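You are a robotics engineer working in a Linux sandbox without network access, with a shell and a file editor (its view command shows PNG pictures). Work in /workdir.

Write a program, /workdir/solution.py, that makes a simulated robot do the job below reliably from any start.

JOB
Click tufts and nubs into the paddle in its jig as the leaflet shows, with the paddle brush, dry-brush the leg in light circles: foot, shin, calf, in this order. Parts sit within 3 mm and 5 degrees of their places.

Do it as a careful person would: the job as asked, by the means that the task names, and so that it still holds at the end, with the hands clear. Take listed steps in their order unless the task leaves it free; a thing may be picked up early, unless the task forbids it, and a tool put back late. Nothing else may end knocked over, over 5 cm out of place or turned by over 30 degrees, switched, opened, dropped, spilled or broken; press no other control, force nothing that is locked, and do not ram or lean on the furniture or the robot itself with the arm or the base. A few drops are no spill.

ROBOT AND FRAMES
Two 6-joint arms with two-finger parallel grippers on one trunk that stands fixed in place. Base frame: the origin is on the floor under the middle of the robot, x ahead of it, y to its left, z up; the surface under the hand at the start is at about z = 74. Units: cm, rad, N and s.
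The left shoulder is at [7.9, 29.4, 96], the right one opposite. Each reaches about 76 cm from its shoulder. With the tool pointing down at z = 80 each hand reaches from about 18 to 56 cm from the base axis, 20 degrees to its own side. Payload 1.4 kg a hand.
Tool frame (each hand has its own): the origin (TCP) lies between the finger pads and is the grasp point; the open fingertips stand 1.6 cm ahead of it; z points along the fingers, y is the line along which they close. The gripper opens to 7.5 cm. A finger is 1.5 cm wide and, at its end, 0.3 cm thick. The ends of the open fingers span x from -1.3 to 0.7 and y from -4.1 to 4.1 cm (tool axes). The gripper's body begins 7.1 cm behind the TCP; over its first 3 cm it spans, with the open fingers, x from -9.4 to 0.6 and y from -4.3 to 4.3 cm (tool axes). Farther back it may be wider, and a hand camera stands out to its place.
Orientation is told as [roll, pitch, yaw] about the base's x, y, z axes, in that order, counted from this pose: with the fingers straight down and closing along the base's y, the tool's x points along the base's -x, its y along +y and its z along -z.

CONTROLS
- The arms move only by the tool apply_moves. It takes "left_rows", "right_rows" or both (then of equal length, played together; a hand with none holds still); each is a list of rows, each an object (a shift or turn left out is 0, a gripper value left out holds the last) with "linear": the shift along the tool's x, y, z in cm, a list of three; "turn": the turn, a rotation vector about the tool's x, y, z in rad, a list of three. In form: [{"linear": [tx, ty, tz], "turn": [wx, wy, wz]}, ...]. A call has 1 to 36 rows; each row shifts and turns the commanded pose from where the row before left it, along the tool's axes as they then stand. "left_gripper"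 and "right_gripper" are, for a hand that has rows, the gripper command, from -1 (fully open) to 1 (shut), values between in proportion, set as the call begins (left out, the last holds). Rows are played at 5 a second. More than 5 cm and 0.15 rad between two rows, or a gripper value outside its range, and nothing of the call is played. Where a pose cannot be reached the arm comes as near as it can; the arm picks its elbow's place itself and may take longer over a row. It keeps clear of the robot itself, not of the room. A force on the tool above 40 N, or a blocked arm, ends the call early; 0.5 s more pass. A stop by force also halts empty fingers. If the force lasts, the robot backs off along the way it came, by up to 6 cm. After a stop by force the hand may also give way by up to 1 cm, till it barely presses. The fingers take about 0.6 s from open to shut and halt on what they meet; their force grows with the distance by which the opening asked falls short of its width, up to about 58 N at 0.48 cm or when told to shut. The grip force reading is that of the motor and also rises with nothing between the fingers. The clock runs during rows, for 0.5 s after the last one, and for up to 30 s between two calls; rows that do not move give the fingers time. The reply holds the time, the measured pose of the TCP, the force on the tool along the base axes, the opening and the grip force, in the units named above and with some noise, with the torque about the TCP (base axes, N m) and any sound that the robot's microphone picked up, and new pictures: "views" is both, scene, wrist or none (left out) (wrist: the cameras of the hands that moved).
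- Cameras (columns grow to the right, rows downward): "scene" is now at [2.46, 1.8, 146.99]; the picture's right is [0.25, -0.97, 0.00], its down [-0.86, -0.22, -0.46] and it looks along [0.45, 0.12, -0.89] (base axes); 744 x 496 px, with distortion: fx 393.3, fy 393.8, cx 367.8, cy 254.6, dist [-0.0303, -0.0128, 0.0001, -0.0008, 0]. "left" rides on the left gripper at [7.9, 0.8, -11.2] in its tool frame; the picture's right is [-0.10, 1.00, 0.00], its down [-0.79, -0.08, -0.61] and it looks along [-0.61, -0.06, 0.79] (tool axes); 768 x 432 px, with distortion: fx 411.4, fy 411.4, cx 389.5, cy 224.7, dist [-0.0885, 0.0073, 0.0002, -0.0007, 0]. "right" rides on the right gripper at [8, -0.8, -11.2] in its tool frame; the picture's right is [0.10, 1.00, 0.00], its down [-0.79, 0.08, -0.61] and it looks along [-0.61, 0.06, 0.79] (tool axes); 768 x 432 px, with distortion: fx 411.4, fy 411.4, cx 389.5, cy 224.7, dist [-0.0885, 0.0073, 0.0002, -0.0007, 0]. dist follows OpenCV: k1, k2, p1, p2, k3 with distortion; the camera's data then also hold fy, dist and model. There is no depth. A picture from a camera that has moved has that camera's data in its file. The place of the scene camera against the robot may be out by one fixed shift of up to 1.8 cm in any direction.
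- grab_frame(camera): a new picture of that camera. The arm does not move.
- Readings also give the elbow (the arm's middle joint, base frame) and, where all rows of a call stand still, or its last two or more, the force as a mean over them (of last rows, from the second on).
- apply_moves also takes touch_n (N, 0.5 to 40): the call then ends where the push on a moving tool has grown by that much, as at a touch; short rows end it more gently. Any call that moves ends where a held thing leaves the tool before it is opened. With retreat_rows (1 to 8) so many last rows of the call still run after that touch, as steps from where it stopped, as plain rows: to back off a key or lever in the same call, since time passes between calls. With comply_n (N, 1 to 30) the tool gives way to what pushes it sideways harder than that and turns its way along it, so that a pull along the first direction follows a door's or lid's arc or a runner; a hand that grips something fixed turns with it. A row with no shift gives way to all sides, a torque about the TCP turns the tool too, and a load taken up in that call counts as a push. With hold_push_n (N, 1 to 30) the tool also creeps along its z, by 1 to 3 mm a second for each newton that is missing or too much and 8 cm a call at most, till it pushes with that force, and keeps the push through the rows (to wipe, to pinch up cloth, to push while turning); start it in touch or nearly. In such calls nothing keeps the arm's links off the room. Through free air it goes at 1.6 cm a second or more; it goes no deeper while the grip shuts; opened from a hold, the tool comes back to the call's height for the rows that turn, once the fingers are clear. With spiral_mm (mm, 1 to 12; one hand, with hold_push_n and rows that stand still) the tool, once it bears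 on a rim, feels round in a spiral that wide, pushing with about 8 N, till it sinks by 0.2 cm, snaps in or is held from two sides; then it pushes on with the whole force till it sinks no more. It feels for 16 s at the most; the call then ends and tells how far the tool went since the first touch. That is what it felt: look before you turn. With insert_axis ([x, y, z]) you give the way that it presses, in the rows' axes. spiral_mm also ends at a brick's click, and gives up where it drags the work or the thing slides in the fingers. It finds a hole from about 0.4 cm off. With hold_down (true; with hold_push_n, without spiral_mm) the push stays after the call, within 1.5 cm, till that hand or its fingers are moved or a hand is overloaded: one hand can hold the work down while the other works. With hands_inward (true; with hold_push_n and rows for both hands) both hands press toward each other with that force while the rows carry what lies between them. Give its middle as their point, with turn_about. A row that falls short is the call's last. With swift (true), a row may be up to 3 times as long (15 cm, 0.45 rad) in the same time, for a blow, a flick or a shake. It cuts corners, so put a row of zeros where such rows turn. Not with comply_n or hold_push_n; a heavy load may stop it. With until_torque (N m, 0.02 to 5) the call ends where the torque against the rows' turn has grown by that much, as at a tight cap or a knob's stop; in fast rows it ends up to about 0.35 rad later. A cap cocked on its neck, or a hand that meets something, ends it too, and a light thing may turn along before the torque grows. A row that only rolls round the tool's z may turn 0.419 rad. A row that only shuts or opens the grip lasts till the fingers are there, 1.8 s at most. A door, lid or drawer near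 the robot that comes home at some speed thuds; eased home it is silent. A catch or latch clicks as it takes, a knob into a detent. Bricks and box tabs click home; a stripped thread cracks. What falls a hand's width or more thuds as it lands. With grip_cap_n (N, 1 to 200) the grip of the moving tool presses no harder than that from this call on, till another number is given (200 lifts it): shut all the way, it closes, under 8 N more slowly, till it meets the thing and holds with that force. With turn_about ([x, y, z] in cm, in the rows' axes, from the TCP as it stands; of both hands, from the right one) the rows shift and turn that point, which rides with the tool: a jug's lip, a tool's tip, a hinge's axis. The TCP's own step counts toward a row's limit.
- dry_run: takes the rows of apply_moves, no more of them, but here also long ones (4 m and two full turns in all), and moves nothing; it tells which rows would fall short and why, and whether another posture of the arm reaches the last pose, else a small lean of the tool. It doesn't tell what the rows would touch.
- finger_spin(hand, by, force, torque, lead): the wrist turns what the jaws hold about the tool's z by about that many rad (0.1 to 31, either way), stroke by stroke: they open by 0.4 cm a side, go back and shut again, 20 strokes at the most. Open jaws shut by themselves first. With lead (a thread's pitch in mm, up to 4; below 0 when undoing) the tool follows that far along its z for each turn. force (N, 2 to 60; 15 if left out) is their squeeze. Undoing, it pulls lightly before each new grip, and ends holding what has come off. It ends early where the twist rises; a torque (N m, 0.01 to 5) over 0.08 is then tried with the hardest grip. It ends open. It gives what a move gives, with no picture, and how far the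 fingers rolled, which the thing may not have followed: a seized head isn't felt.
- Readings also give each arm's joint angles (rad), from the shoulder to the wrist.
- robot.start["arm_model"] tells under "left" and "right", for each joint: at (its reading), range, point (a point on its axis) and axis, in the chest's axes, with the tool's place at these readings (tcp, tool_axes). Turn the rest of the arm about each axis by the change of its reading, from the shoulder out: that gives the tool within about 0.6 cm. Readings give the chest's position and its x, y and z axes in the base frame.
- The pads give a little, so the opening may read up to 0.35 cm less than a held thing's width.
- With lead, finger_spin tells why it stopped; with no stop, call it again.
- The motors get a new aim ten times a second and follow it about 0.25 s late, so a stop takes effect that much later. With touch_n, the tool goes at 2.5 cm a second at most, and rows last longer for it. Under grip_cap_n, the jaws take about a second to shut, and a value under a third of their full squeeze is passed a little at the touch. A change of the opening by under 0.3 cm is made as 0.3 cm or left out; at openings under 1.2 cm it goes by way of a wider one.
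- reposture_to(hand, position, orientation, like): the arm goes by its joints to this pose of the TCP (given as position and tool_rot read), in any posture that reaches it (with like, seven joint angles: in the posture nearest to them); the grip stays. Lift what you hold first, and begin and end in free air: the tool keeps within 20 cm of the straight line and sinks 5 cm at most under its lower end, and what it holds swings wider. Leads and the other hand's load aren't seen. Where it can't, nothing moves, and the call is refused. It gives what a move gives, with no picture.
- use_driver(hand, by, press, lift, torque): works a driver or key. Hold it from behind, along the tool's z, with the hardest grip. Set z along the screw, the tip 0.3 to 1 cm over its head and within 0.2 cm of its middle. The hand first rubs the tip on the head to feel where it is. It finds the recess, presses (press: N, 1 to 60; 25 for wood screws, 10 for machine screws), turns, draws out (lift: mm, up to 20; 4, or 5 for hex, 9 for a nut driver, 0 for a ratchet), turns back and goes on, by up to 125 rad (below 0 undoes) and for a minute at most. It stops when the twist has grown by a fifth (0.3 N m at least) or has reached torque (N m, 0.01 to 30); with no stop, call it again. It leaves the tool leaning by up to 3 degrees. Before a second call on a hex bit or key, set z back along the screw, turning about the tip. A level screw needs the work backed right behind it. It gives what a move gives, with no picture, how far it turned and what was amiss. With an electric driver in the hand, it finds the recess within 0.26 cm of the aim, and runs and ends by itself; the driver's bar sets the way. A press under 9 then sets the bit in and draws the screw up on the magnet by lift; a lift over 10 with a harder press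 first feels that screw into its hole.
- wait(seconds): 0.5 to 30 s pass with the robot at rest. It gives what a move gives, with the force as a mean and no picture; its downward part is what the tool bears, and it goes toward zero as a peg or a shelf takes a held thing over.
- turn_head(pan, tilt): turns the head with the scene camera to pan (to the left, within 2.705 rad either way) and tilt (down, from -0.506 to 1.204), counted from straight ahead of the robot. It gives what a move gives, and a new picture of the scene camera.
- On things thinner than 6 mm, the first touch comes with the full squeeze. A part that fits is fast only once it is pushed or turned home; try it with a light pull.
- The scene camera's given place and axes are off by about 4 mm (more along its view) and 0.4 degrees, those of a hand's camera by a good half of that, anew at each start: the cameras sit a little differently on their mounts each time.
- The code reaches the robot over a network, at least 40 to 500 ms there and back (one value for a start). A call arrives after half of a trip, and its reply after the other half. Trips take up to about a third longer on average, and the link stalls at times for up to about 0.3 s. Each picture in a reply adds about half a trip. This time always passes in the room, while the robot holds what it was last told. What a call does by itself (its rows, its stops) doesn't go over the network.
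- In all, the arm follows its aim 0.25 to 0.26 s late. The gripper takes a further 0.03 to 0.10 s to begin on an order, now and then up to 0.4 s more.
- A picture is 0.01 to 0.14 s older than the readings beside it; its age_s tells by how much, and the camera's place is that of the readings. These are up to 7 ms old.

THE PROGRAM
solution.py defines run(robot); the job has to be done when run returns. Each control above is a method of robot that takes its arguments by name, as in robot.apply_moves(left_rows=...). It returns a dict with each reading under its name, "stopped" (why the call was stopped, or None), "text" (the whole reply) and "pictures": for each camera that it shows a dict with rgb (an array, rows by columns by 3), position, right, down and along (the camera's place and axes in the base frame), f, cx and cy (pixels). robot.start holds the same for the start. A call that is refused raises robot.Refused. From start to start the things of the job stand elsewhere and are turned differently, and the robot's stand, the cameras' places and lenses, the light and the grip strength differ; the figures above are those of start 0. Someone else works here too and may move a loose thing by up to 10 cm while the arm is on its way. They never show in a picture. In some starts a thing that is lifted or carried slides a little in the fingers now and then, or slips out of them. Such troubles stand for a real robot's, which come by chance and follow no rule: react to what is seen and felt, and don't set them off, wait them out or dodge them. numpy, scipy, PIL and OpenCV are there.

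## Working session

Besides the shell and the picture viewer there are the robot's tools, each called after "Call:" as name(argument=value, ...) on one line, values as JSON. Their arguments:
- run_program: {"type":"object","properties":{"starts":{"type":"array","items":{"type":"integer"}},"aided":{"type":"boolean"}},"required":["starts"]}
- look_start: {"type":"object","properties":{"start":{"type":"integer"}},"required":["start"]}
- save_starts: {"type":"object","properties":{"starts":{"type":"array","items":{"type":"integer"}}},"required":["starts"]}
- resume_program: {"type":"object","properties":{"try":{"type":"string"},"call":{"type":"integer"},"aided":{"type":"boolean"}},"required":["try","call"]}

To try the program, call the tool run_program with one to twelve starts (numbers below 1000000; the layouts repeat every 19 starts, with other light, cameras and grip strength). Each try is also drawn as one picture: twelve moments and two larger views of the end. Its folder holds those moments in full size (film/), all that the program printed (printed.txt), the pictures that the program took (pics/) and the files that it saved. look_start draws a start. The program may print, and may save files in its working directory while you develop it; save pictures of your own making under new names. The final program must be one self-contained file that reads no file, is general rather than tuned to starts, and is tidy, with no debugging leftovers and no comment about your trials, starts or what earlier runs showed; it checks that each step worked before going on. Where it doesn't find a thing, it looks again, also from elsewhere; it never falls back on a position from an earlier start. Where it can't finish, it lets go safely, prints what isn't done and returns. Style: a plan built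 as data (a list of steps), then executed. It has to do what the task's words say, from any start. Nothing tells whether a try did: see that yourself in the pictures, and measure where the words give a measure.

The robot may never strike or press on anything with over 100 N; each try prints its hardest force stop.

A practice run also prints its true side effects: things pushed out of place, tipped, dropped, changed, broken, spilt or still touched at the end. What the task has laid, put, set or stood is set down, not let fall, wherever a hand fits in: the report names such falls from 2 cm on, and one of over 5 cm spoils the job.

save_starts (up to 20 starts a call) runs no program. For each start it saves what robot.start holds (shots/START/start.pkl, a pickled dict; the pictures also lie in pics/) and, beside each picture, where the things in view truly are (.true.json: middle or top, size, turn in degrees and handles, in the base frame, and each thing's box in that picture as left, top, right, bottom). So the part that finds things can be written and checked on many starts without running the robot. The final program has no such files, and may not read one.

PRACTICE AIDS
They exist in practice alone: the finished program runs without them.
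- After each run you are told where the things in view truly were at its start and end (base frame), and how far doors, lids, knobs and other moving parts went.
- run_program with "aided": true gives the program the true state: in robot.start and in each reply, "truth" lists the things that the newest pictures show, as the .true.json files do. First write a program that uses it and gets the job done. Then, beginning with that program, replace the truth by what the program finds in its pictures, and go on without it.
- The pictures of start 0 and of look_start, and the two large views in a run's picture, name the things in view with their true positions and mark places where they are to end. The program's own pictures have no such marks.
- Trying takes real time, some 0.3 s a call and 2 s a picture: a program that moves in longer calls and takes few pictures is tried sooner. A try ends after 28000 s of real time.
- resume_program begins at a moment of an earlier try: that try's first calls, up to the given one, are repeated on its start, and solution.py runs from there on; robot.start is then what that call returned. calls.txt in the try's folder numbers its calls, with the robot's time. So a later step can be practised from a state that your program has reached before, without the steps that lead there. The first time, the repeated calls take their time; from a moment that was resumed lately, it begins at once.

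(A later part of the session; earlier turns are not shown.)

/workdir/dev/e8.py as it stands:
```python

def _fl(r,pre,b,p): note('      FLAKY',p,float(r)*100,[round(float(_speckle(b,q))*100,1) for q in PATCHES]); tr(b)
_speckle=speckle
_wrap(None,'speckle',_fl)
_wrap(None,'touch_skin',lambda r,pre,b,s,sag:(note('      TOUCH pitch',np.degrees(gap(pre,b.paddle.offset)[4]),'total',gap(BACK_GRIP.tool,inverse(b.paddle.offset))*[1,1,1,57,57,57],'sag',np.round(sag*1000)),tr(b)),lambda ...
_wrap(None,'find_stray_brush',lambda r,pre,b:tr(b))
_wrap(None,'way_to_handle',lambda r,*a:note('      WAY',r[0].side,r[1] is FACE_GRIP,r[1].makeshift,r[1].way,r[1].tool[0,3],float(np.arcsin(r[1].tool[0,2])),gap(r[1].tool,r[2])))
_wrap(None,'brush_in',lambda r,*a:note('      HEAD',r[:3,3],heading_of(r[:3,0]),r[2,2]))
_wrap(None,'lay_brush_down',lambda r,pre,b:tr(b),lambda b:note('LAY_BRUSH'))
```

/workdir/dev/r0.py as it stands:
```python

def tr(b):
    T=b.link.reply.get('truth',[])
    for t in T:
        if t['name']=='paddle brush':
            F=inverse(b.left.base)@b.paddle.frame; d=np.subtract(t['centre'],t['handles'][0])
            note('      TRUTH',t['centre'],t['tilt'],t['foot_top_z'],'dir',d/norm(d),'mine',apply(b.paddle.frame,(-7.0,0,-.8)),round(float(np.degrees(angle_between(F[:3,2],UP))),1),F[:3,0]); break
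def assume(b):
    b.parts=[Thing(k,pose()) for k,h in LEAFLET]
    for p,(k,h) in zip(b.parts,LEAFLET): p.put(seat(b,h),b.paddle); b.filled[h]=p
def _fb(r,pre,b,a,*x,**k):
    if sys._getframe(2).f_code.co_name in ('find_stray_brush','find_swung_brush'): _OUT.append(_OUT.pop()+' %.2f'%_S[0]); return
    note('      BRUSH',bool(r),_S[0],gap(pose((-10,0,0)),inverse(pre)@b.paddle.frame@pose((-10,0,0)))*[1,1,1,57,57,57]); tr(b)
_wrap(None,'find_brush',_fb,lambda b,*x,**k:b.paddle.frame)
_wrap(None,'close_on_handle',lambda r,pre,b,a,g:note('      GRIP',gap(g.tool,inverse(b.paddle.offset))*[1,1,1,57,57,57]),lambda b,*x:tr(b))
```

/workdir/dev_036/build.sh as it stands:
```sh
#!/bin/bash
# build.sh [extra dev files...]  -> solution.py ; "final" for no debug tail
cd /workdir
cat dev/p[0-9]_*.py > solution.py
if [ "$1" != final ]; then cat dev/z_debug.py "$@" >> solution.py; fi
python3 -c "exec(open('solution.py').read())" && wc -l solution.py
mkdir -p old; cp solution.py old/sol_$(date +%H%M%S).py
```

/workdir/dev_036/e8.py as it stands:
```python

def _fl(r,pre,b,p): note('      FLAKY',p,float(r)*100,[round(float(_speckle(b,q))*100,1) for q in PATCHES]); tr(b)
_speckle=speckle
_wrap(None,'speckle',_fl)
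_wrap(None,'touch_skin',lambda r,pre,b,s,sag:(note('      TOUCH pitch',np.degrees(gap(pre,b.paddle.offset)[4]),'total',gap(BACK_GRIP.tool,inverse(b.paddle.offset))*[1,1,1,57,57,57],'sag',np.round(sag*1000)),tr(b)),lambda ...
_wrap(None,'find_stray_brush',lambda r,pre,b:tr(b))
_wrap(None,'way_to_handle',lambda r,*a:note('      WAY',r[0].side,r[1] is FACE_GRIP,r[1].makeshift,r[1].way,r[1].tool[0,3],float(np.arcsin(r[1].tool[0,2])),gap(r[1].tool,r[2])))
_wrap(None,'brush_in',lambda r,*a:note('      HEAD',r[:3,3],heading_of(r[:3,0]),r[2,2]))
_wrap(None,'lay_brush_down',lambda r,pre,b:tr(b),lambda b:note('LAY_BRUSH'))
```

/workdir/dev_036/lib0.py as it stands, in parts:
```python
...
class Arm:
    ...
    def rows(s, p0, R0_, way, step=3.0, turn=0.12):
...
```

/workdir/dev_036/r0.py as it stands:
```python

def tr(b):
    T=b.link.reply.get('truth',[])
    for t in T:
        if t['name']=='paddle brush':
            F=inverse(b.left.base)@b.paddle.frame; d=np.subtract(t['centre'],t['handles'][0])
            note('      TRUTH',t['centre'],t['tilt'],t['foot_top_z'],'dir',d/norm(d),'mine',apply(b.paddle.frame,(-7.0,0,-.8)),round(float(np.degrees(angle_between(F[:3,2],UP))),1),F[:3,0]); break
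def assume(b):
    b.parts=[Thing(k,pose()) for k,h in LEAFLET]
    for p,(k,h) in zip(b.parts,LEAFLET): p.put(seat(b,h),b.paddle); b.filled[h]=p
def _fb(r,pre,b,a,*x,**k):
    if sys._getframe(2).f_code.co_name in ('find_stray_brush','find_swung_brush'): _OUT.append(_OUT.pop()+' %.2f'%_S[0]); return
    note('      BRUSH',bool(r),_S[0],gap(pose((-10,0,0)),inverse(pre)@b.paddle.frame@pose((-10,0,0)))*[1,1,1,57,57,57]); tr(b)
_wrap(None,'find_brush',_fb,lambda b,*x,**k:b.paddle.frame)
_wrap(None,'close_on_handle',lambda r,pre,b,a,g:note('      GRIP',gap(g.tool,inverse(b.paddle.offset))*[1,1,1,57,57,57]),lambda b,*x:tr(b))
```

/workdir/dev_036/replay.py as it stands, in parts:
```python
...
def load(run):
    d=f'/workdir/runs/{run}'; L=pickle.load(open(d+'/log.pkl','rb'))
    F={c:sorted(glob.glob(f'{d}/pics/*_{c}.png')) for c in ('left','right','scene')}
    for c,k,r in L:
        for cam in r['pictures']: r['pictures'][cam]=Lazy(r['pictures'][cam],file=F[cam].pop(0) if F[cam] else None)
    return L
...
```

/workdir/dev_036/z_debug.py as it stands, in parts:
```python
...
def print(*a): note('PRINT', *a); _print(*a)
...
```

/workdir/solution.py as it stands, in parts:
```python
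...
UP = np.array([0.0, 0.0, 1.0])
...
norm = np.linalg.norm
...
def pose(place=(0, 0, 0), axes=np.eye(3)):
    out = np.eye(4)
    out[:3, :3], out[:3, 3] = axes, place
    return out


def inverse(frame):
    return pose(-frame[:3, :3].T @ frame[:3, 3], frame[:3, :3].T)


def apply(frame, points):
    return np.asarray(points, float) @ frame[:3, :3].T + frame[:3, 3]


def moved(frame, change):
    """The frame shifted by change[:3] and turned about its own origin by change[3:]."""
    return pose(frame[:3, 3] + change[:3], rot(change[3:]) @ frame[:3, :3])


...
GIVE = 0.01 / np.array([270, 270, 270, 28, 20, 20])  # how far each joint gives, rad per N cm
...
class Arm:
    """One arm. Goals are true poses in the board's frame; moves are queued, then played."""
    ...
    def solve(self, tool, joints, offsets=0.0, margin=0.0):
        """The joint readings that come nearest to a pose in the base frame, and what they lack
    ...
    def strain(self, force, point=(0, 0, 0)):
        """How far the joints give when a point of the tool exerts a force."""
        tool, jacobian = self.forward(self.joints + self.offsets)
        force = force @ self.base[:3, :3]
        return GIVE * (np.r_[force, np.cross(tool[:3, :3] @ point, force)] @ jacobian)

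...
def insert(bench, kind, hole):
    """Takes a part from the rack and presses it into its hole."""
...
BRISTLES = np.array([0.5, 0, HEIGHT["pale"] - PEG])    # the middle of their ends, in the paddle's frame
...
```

View /workdir/runs/036_start131/film.png

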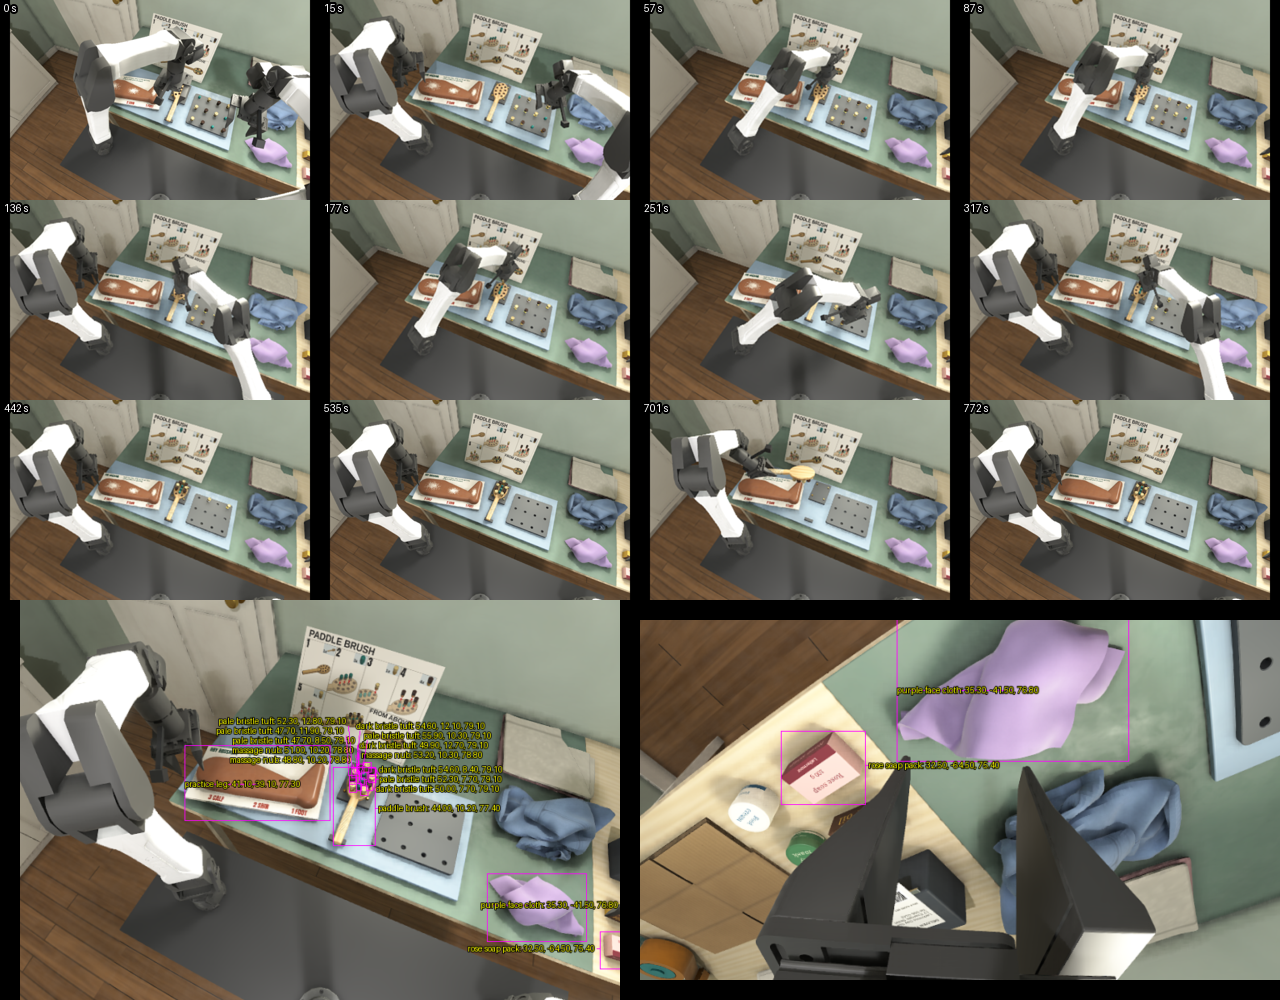

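```bash
cd /workdir; ls runs/036_start131 runs/036_start131/film; python3 -c "
from PIL import Image
import glob
for f in sorted(glob.glob('runs/036_start131/film/*'))[-3:]+['runs/036_start131/film.png']: print(f, Image.open(f).size)"
```

```text
runs/036_start131:
calls.txt
film
film.png
pics
printed.txt
solution.py

runs/036_start131/film:
00_0s.png
01_15s.png
02_57s.png
03_87s.png
04_136s.png
05_177s.png
06_251s.png
07_317s.png
08_442s.png
09_535s.png
10_701s.png
11_772s.png
runs/036_start131/film/09_535s.png (640, 400)
runs/036_start131/film/10_701s.png (640, 400)
runs/036_start131/film/11_772s.png (640, 400)
runs/036_start131/film.png (1280, 1000)
```

```bash
cd /workdir; for s in $(seq 124 135); do echo "--- $s"; cat runs/036_start$s/printed.txt; done; python3 - <<'E'
from PIL import Image, ImageDraw
import glob
W=Image.new('RGB',(1600,1200))
for i,s in enumerate(range(124,136)):
    f=sorted(glob.glob(f'runs/036_start{s}/film/*'))[-1]
    im=Image.open(f).crop((130,90,450,330)).resize((533,400),Image.LANCZOS)
    im=im.crop((0,50,533,350))
    ImageDraw.Draw(im).text((4,4),str(s),fill='yellow')
    W.paste(im,((i%3)*533,(i//3)*300))
W.save('/tmp/end036.png')
E
```

```text
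--- 124
Done.
--- 125
Done.
--- 126
Done.
--- 127
Done.
--- 128
Done.
--- 129
Done.
--- 130
Done.
--- 131
Done.
--- 132
Done.
--- 133
Done.
--- 134
Done.
--- 135
Done.
```

View /tmp/end036.png

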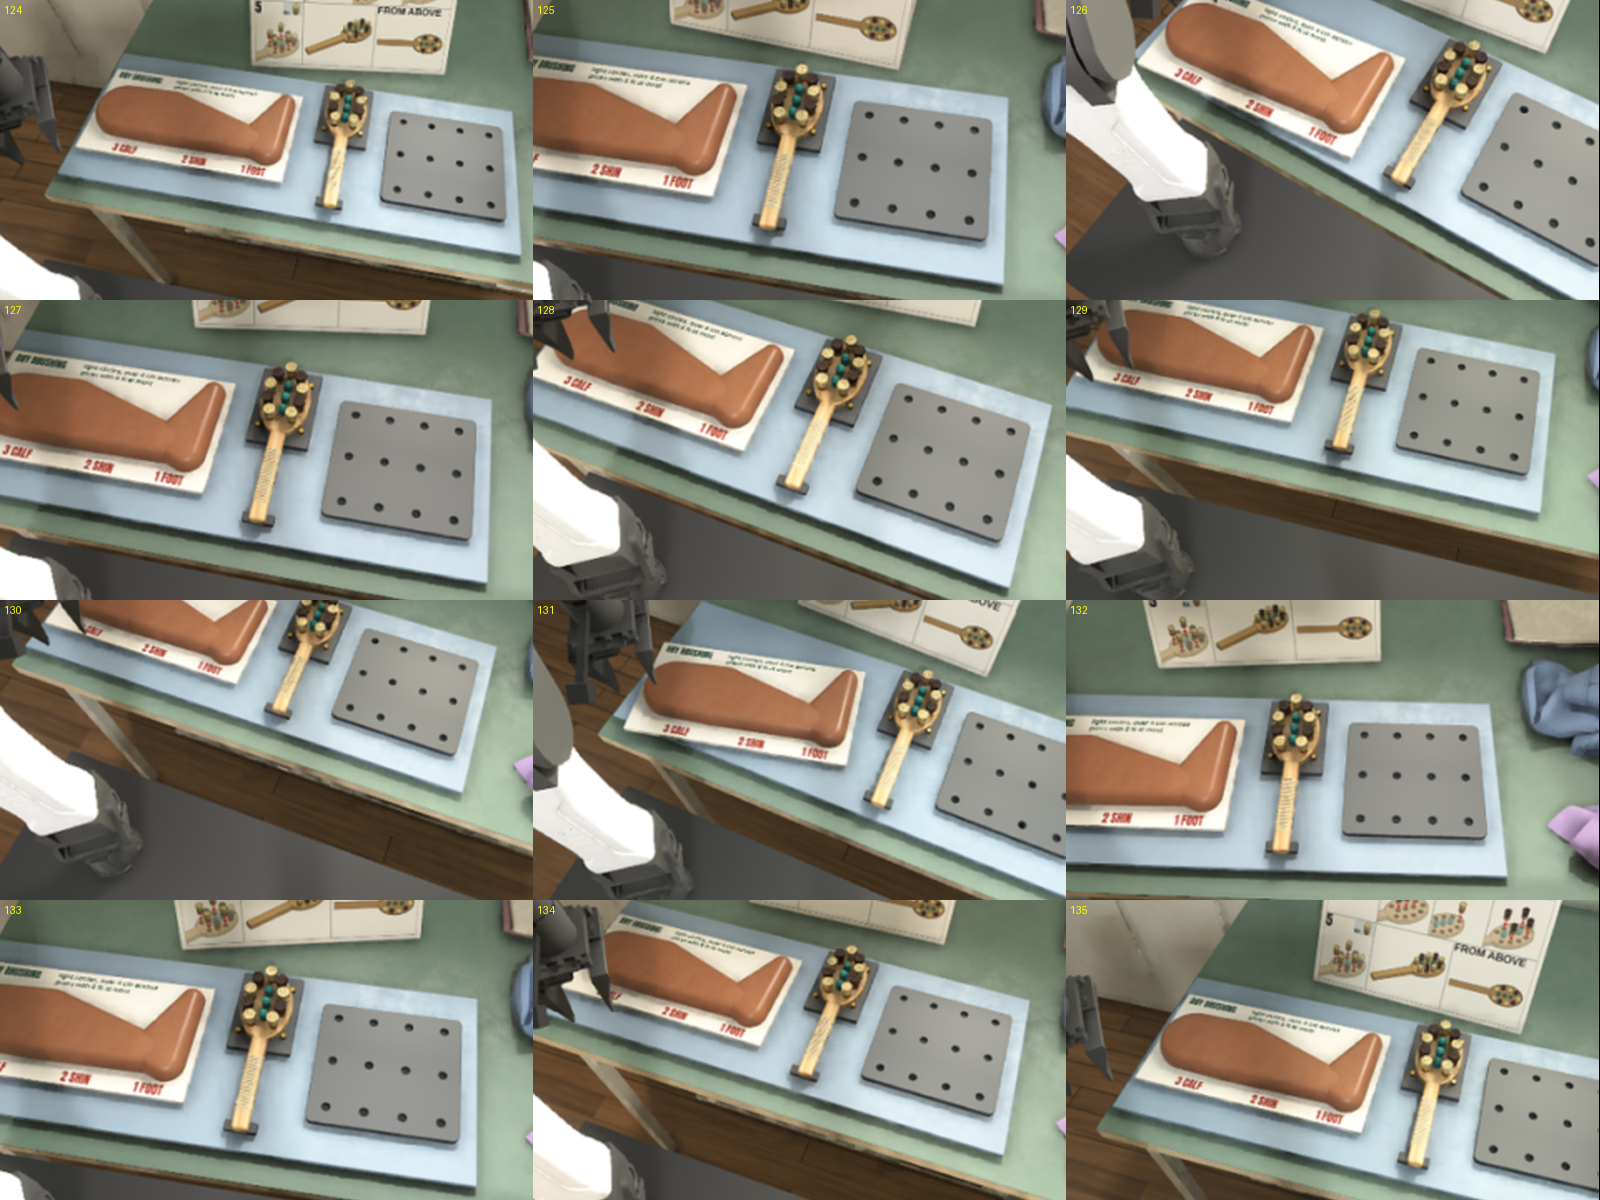

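```bash
cd /workdir; python3 - <<'E'
from PIL import Image, ImageDraw
import glob, numpy as np, cv2
W=Image.new('RGB',(1536,1152))
for i,s in enumerate(range(124,136)):
    fs=sorted(glob.glob(f'runs/036_start{s}/pics/*left*.png'))
    best=None
    for f in fs[-40:]:
        a=np.array(Image.open(f).convert('RGB')).astype(float)
        r,g,b=a[...,0],a[...,1],a[...,2]
        skin=((r>1.35*g)&(g>1.2*b)&(r>110)).mean()
        if skin>0.045: best=f
    im=Image.open(best).resize((512,288),Image.LANCZOS)
    ImageDraw.Draw(im).text((4,4),f'{s} {best[-13:]}',fill='yellow')
    W.paste(im,((i%3)*512,(i//3)*288))
W.save('/tmp/leg036.png')
E
cat dev/e9.py; cat dev/z_debug.py; grep -n "turn_head" runs/035_start301/calls.txt | cut -c1-120; ls runs | grep ^035
```

```text
PLAN=PLAN[:1]+[("assume",assume,())]+PLAN[1:4]+PLAN[17:]


# ======== DEV ONLY
import pickle, traceback, time, io, sys
np.set_printoptions(precision=2, suppress=True, linewidth=200, formatter={'float': lambda x: '%.2f' % x})
_LOG = []; _OUT = []; _B = []
def note(*a): _OUT.append(' '.join(str(round(x, 2)) if isinstance(x, float) else str(x) for x in a))
def _wrap(owner, name, after=None, before=None):
    d = globals() if owner is None else None
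    if d is not None and name not in d: return
    f = d[name] if d is not None else getattr(owner, name)
    def g(*a, **k):
        pre = before(*a, **k) if before else None
        r = f(*a, **k)
        if after: after(r, pre, *a, **k)
        return r
    if d is not None: d[name] = g
    else: setattr(owner, name, g)
def _strip(r):
    return {**r, 'pictures': {c: {k: v for k, v in p.items() if k != 'rgb'} for c, p in r['pictures'].items()}}
_N = [0]
def _call(r, pre, link, control, **k):
    _LOG.append((control, k, _strip(r))); _N[0] += len(r['pictures'])
    sides = [s for s in ('left', 'right') if s + '_rows' in k]
    extra = [l for l in r['text'].split('\n') if not l.startswith(('left_', 'right_', 'chest', 'head', 'clock', 'left joints', 'right joints')) and l not in ('done', 'taken', 'moved')]
    note('  #%d p%d t%.1f' % (len(_LOG) - 1, _N[0], r['clock']), control if not sides else '', *['%s%d open %.2f F%s' % (s[0].upper(), len(k[s + '_rows']), r[s + '_opening'], r[s + '_ft_force']) for s in sides], ' | '.join(extra)[:300])
_wrap(Link, '__call__', _call)
_wrap(Arm, 'correct', before=lambda a, seen: note('      fix', apply(seen, FINGERTIP) - apply(a.frame, FINGERTIP), np.degrees(gap(a.frame, seen)[3:]), 'tip', apply(seen, FINGERTIP), 'sup', _S[0]))
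_S = [0]
def _fit(r, pre, *a, **k): _S[0] = r.support
_wrap(View, 'fit', _fit)
_wrap(Arm, 'miss', lambda r, pre, a, *x: 'miss' in _OUT[-1] or sys._getframe(2).f_code.co_name == 'nudge' and 0 or note('      miss', r))
_wrap(Bench, 'look', lambda r, pre, b, a: r or note('      LOOK FAILED', _S[0]))
_wrap(Bench, '__init__', lambda r, pre, b, robot: _B.append(b))
_wrap(Bench, 'fit_part', lambda r, pre, b, p, *x: sys._getframe(2).f_code.co_name in ('find_part', 'guesses_for') or note('      part', p.kind, r.support, gap(p.frame, r.frame) * [1, 1, 1, 57, 57, 57], 'paddle', gap(IN_JIG, b.paddle.frame)[[0, 1, 5]] * [1, 1, 57]))
_wrap(None, 'pick', before=lambda b, a, p, g, *x: note('PICK', a.side, p.kind, p.frame[:3, 3], np.array([heading_of(-g[:3, 0]) - a.bearing(g[:3, 3]), -np.arcsin(g[2, 0]), *x])))
_wrap(None, 'lower_peg', before=lambda b, p, home: note('INSERT', 78.2 if (home() @ p.offset)[2, 3] > 77.2 else 76.6, home()[:3, 3], np.array([heading_of(-home()[:3, 0]) - p.holder.bearing(home()[:3, 3]), -np.arcsin(home()[2, 0])])))
for _n in ('press_home', 'stow', 'lay_down', 'recover', 'let_go', 'find_part', 'find_stray_brush', 'take_brush', 'take_over'): _wrap(None, _n, before=lambda *a, n=_n: note(n.upper()))
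_wrap(None, 'view_from_side', lambda r, pre, b, p: note('      SIDE', gap(pre, p.offset) * [1, 1, 1, 57, 57, 57]), lambda b, p: note('SIDE_VIEW') or p.offset)
_wrap(Bench, 'fit', lambda r, *a, **k: sys._getframe(2).f_code.co_name == 'view_from_side' and _OUT.append(_OUT.pop() + ' %.2f' % r.support))
_wrap(None, 'sightings', lambda r, *a: note('      SIGHT', *r))
_wrap(None, 'find_part', lambda r, pre, b, p: note('      FOUND', apply(p.frame, UP * HEIGHT[p.kind] / 2), p.frame[:3, 2]))
_print = print
def print(*a): note('PRINT', *a); _print(*a)
def _step(title, f):
    def g(b, *a):
        note('==', title); return f(b, *a)
    return g
_run = run
def run(robot):
    global PLAN
    PLAN = [(t, _step(t, f), a) for t, f, a in PLAN]
    _LOG.append(('start', {}, _strip(robot.start))); _N[0] = 2
    try: _run(robot)
    except Exception:
        note(traceback.format_exc()); print(traceback.format_exc()[-600:])
    finally:
        if type(robot).__name__ != 'Replay':
            pickle.dump(_LOG, open('log.pkl', 'wb')); open('notes.txt', 'w').write('\n'.join(_OUT) + '\n')
3:3 5.6 s turn_head
4:4 7.4 s turn_head
171:171 455.0 s turn_head
035_start213
035_start301
035_start302
035_start303
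035_start304
035_start305
035_start306
035_start307
035_start308
035_start309
035_start311
035_start312
```

View /tmp/leg036.png

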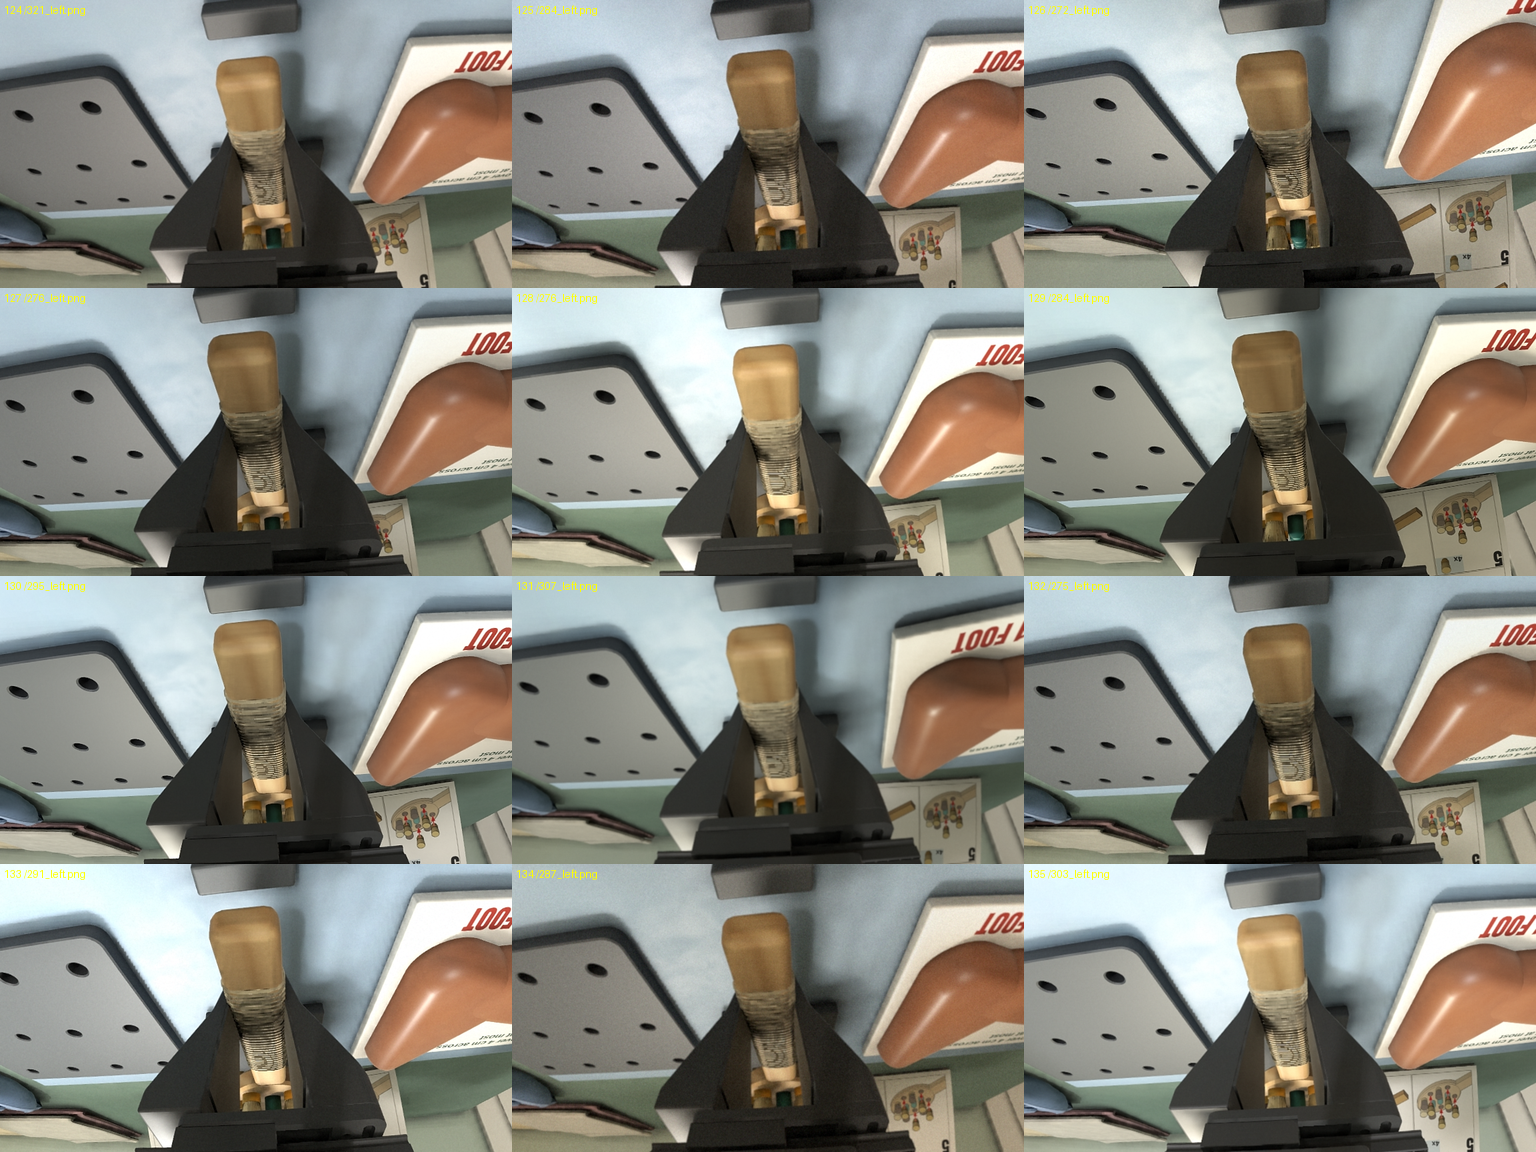

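```bash
cd /workdir; python3 - <<'E'
from PIL import Image, ImageDraw
import glob, numpy as np, cv2
W=Image.new('RGB',(1320,720))
for i,s in enumerate(range(124,136)):
    f=sorted(glob.glob(f'runs/036_start{s}/film/*'))[-1]
    im=Image.open(f).convert('RGB'); a=np.array(im).astype(float)
    r,g,b=a[...,0],a[...,1],a[...,2]
    skin=((r>1.4*g)&(g>1.25*b)&(r>125)).astype(np.uint8); skin[:,420:]=0
    n,l,st,c=cv2.connectedComponentsWithStats(skin); k=1+st[1:,4].argmax(); x,y=c[k].astype(int)
    im=im.crop((x-110,y-45,x+110,y+45)).resize((440,180),Image.LANCZOS)
    ImageDraw.Draw(im).text((4,4),str(s),fill='yellow')
    W.paste(im,((i%3)*440,(i//3)*180))
W.save('/tmp/leg036.png')
E
sed -n 165,175p runs/035_start301/calls.txt | cut -c1-100; for s in 302 304 306 308; do grep -n turn_head runs/035_start$s/calls.txt | tail -n +3; python3 -c "
import pickle;L=pickle.load(open('runs/035_start$s/log.pkl','rb'));print([t['centre'] for t in L[0][2]['truth'] if t['name']=='practice leg'])"; done
```

```text
165 444.3 s apply_moves
166 446.7 s apply_moves
167 447.9 s apply_moves
168 449.0 s apply_moves
169 451.0 s apply_moves
170 453.7 s apply_moves
171 455.0 s turn_head
172 458.8 s apply_moves
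173 460.5 s apply_moves
174 462.7 s apply_moves
175 464.0 s apply_moves
180:180 473.5 s turn_head
[[41.1, 39.1, 77.3]]
163:163 395.0 s turn_head
[[39.5, 44.3, 77.3]]
173:173 494.5 s turn_head
[[49.5, 34.3, 77.3]]
158:158 369.2 s turn_head
[[39.5, 44.3, 77.3]]
```

View /tmp/leg036.png

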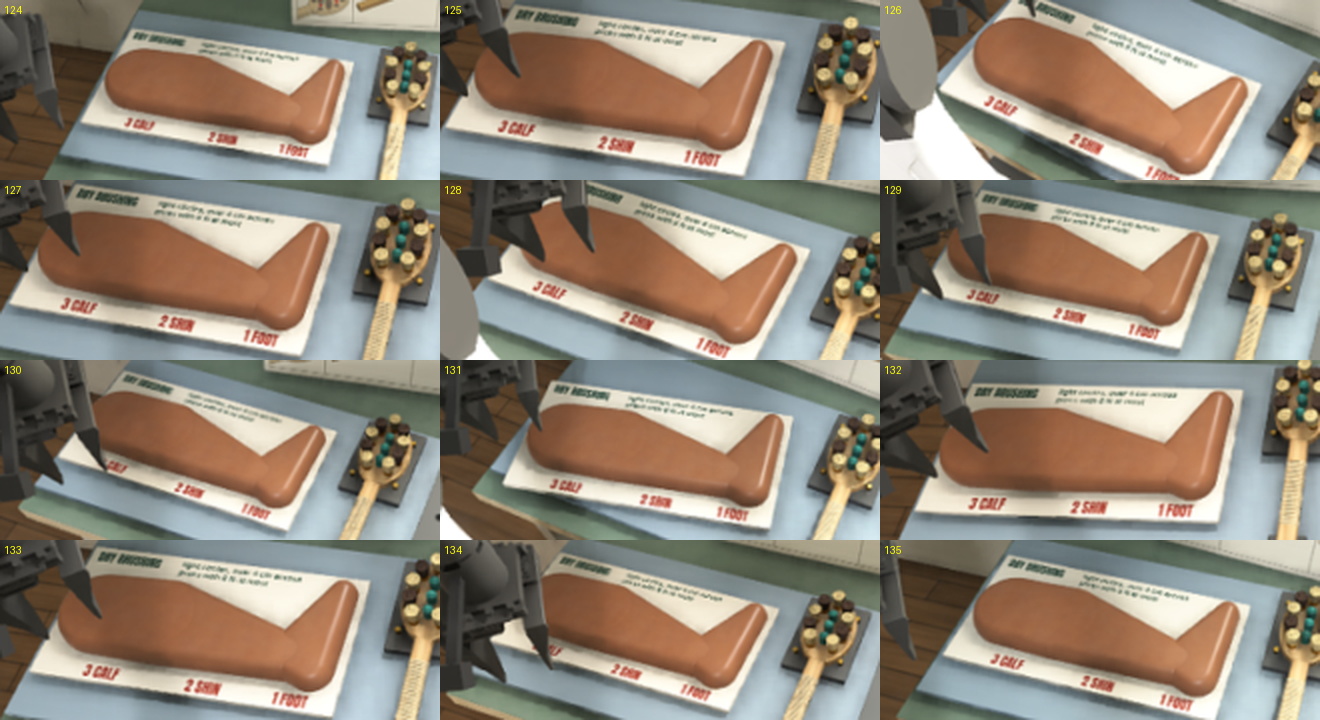

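```bash
cd /workdir; cp solution.py final_036.py; cat > dev/e19.py <<'E'

_play=Arm.play
def _split(arm, opening=None, **o):
    if sys._getframe(1).f_code.co_name!='brush_patch' or len(arm.rows)<60: return _play(arm,opening,**o)
    b=_B[0]; sag=sys._getframe(1).f_locals['sag']; rows=arm.rows; cmd=arm.command; aim=arm.aim; P=[];F=[];G=[];Q=[]
    cs=[]; c=cmd
    for r in rows[::-1]:
        cs.insert(0,c); c=c@inverse(moved(pose(),np.r_[r['linear'],r.get('turn',[0,0,0])]))
    for i in range(0,36,2):
        arm.rows=rows[i:i+2]; _play(arm,views='wrist')
        for t in b.link.reply.get('truth',[]):
            if t['name']=='paddle brush':
                d=np.subtract(t['centre'],t['handles'][0]); P.append(np.array(t['centre'])+7.5*d/norm(d))
        Q.append(apply(b.paddle.frame,BRISTLES))
        dq=arm.solve(cs[i+1],arm.joints)[0]-sag-arm.joints
        s=arm.strain(-UP,apply(b.paddle.offset,BRISTLES)); G.append((dq/GIVE)@s/((s/GIVE)@s)); F.append(arm.push)
    P=np.array(P);Q=np.array(Q)
    w=lambda P:[round(float(np.ptp(P[:,:2]@(np.cos(a),np.sin(a)))),1) for a in np.arange(6)*np.pi/6]
    print('true widths',w(P),'mine',w(Q),'\n give N',np.round(G,1).tolist(),'\n read N',np.round(F,1).tolist())
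    arm.rows=rows[36:]; _play(arm)
Arm.play=_split
E
dev/build.sh dev/r0.py dev/e8.py dev/e9.py dev/e19.py
```

```text
1998 solution.py
```

Call:
resume_program(try="035_start306", call=173, aided=true)

```text
start 306: the program ran to its end; ended at 602 s after 45 calls; force stops 0; side effects: none; picture: runs/037_start306/film.png
truly, at the start (base frame, cm): massage nub middle [42.0, -17.2, 77.2], turned -90.0 degrees; massage nub middle [49.5, -22.7, 77.2], turned -90.0 degrees; massage nub middle [57.0, -6.2, 77.2], turned -90.0 degrees; pale bristle tuft middle [42.0, -6.2, 77.5], turned -90.0 degrees; dark bristle tuft middle [49.5, -11.7, 77.5], turned -90.0 degrees; pale bristle tuft middle [57.0, -22.7, 77.5], turned -90.0 degrees; dark bristle tuft middle [42.0, -22.7, 77.5], turned -90.0 degrees; pale bristle tuft middle [49.5, -17.2, 77.5], turned -90.0 degrees; dark bristle tuft middle [57.0, -17.2, 77.5], turned -90.0 degrees; pale bristle tuft middle [57.0, -11.7, 77.5], turned -90.0 degrees; dark bristle tuft middle [42.0, -11.7, 77.5], turned -90.0 degrees; pale bristle tuft middle [49.5, -6.2, 77.5], turned -90.0 degrees; paddle brush middle [49.3, 5.3, 77.4], turned -90.0 degrees; practice leg middle [49.5, 34.3, 77.3], turned -90.0 degrees; purple face cloth middle [40.3, -46.5, 76.8], its own corners [[42.5, -35.3, 74.3], [46.1, -47.0, 74.5], [36.8, -57.9, 74.3], [46.6, -44.8, 78.6]], 21% lying open; brush work board middle [49.5, 13.8, 75.7], turned -90.0 degrees
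truly, at the end (base frame, cm): massage nub middle [59.0, 5.4, 78.8], turned -65.0 degrees; massage nub middle [54.6, 5.6, 78.8], turned -88.0 degrees; massage nub middle [56.8, 5.5, 78.8], turned -82.0 degrees; pale bristle tuft middle [61.7, 5.2, 79.1], turned -72.0 degrees; dark bristle tuft middle [60.4, 7.1, 79.1], turned -83.0 degrees; pale bristle tuft middle [53.5, 7.4, 79.1], turned -75.0 degrees; dark bristle tuft middle [60.2, 3.5, 79.1], turned -62.0 degrees; pale bristle tuft middle [57.9, 2.9, 79.1], turned -89.0 degrees; dark bristle tuft middle [55.5, 3.1, 79.1], turned -71.0 degrees; pale bristle tuft middle [53.4, 4.0, 79.1], turned -95.0 degrees; dark bristle tuft middle [55.8, 8.1, 79.1], turned -80.0 degrees; pale bristle tuft middle [58.2, 8.0, 79.1], turned -58.0 degrees; paddle brush middle [49.8, 5.9, 77.4], turned -93.0 degrees; practice leg middle [49.5, 34.3, 77.3], turned -90.0 degrees; purple face cloth middle [40.3, -46.5, 76.8], its own corners [[42.5, -35.3, 74.3], [46.1, -47.0, 74.5], [36.8, -57.9, 74.3], [46.6, -44.8, 78.6]], 21% lying open; rose soap pack middle [37.5, -69.5, 75.4], turned -87.0 degrees
Mishap while trying to check the right hand against the board: the hand camera doesn't find the board.
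Mishap while trying to check the right hand against the board: the hand camera doesn't find the board.
Mishap while trying to check the right hand against the board: the hand camera doesn't find the board.
Mishap while trying to check the right hand against the board: the hand camera doesn't find the board.
Mishap while trying to check the right hand against the board: the hand camera doesn't find the board.
Mishap while trying to check the right hand against the board: the hand camera doesn't find the board.
Not done: check the right hand against the board; see where the leg lies now; take the brush; turn the bristles down; brush the foot; brush the shin; brush the calf; turn the bristles up; put the brush back; make sure that all parts are still in; take the hands away.
```

```bash
cd /workdir; echo '
PLAN=PLAN[:2]+[("assume",assume,())]+PLAN[2:5]+PLAN[17:]' > dev/e9.py; dev/build.sh dev/r0.py dev/e8.py dev/e9.py dev/e19.py
```

```text
1998 solution.py
```

Call:
resume_program(try="035_start306", call=173, aided=true)

```text
start 306: the program ran to its end; ended at 1072 s after 251 calls; force stops 1, the hardest at 43 N; side effects: none; picture: runs/038_start306/film.png
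truly, at the start (base frame, cm): massage nub middle [42.0, -17.2, 77.2], turned -90.0 degrees; massage nub middle [49.5, -22.7, 77.2], turned -90.0 degrees; massage nub middle [57.0, -6.2, 77.2], turned -90.0 degrees; pale bristle tuft middle [42.0, -6.2, 77.5], turned -90.0 degrees; dark bristle tuft middle [49.5, -11.7, 77.5], turned -90.0 degrees; pale bristle tuft middle [57.0, -22.7, 77.5], turned -90.0 degrees; dark bristle tuft middle [42.0, -22.7, 77.5], turned -90.0 degrees; pale bristle tuft middle [49.5, -17.2, 77.5], turned -90.0 degrees; dark bristle tuft middle [57.0, -17.2, 77.5], turned -90.0 degrees; pale bristle tuft middle [57.0, -11.7, 77.5], turned -90.0 degrees; dark bristle tuft middle [42.0, -11.7, 77.5], turned -90.0 degrees; pale bristle tuft middle [49.5, -6.2, 77.5], turned -90.0 degrees; paddle brush middle [49.3, 5.3, 77.4], turned -90.0 degrees; practice leg middle [49.5, 34.3, 77.3], turned -90.0 degrees; purple face cloth middle [40.3, -46.5, 76.8], its own corners [[42.5, -35.3, 74.3], [46.1, -47.0, 74.5], [36.8, -57.9, 74.3], [46.6, -44.8, 78.6]], 21% lying open; brush work board middle [49.5, 13.8, 75.7], turned -90.0 degrees
truly, at the end (base frame, cm): massage nub middle [58.3, 5.3, 78.8], turned -62.0 degrees; massage nub middle [53.9, 5.3, 78.8], turned -85.0 degrees; massage nub middle [56.1, 5.3, 78.8], turned -79.0 degrees; pale bristle tuft middle [61.0, 5.3, 79.1], turned -69.0 degrees; dark bristle tuft middle [59.6, 7.1, 79.1], turned -80.0 degrees; pale bristle tuft middle [52.8, 7.0, 79.1], turned -72.0 degrees; dark bristle tuft middle [59.6, 3.4, 79.1], turned -59.0 degrees; pale bristle tuft middle [57.4, 2.7, 79.1], turned -86.0 degrees; dark bristle tuft middle [55.0, 2.8, 79.1], turned -68.0 degrees; pale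 bristle tuft middle [52.7, 3.6, 79.1], turned -92.0 degrees; dark bristle tuft middle [55.0, 7.8, 79.1], turned -77.0 degrees; pale bristle tuft middle [57.4, 7.8, 79.1], turned -56.0 degrees; paddle brush middle [49.1, 5.3, 77.4], turned -90.0 degrees; practice leg middle [49.5, 34.3, 77.3], turned -90.0 degrees; purple face cloth middle [40.3, -46.5, 76.8], its own corners [[42.5, -35.3, 74.3], [46.1, -47.0, 74.5], [36.8, -57.9, 74.3], [46.6, -44.8, 78.6]], 21% lying open; rose soap pack middle [37.5, -69.5, 75.4], turned -87.0 degrees
Mishap while trying to take the brush: stopped in row 2 (left hand): the force on the tool passed its limit at 43 N (the readings are from after the stop).
true widths [6.4, 6.3, 5.8, 5.0, 5.2, 6.0] mine [6.4, 6.5, 6.1, 5.3, 5.2, 6.0] 
 give N [3.1, 3.0, 3.0, 2.7, 2.4, 2.2, 2.0, 2.2, 2.7, 3.0, 3.0, 2.9, 2.6, 2.3, 2.2, 2.0, 2.3, 2.6] 
 read N [0.3, 0.2, -1.0, -0.5, -0.2, -1.2, 1.8, 1.7, 1.3, 1.3, 0.4, 0.3, 0.1, 0.4, 0.1, 1.8, 1.8, 2.3]
true widths [6.1, 6.2, 6.2, 5.6, 5.2, 5.5] mine [5.9, 6.3, 6.4, 5.8, 5.3, 5.5] 
 give N [2.8, 3.1, 2.9, 2.6, 2.4, 2.2, 2.0, 2.1, 2.3, 2.7, 2.8, 2.7, 2.4, 2.0, 1.8, 1.7, 1.9, 2.1] 
 read N [1.6, 1.9, -0.5, 0.1, -0.5, 0.3, 1.0, 2.8, 1.4, 1.3, 1.8, -0.5, 0.7, -0.5, -0.6, 1.8, 2.2, 2.4]
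true widths [5.8, 6.1, 6.5, 6.1, 5.4, 5.1] mine [5.7, 6.1, 6.4, 6.3, 5.6, 5.2] 
 give N [2.9, 3.1, 3.0, 2.8, 2.5, 2.1, 2.0, 2.1, 2.3, 2.6, 2.7, 2.7, 2.5, 2.1, 1.8, 1.7, 1.8, 2.1] 
 read N [0.7, 2.5, 0.0, -0.1, 0.5, 0.2, -0.3, 2.0, 2.4, 2.1, 1.1, -0.4, -0.4, 0.8, -0.4, -0.2, 1.9, 1.8]
Mishap while trying to make sure that all parts are still in: no part stands in the third left hole.
Mishap while trying to make sure that all parts are still in: no part stands in the third left hole.
Mishap while trying to make sure that all parts are still in: the part is not to be seen.
Mishap while trying to make sure that all parts are still in: the part is not to be seen.
Mishap while trying to make sure that all parts are still in: the part is not to be seen.
Mishap while trying to make sure that all parts are still in: the part is not to be seen.
Not done: make sure that all parts are still in; take the hands away.
```

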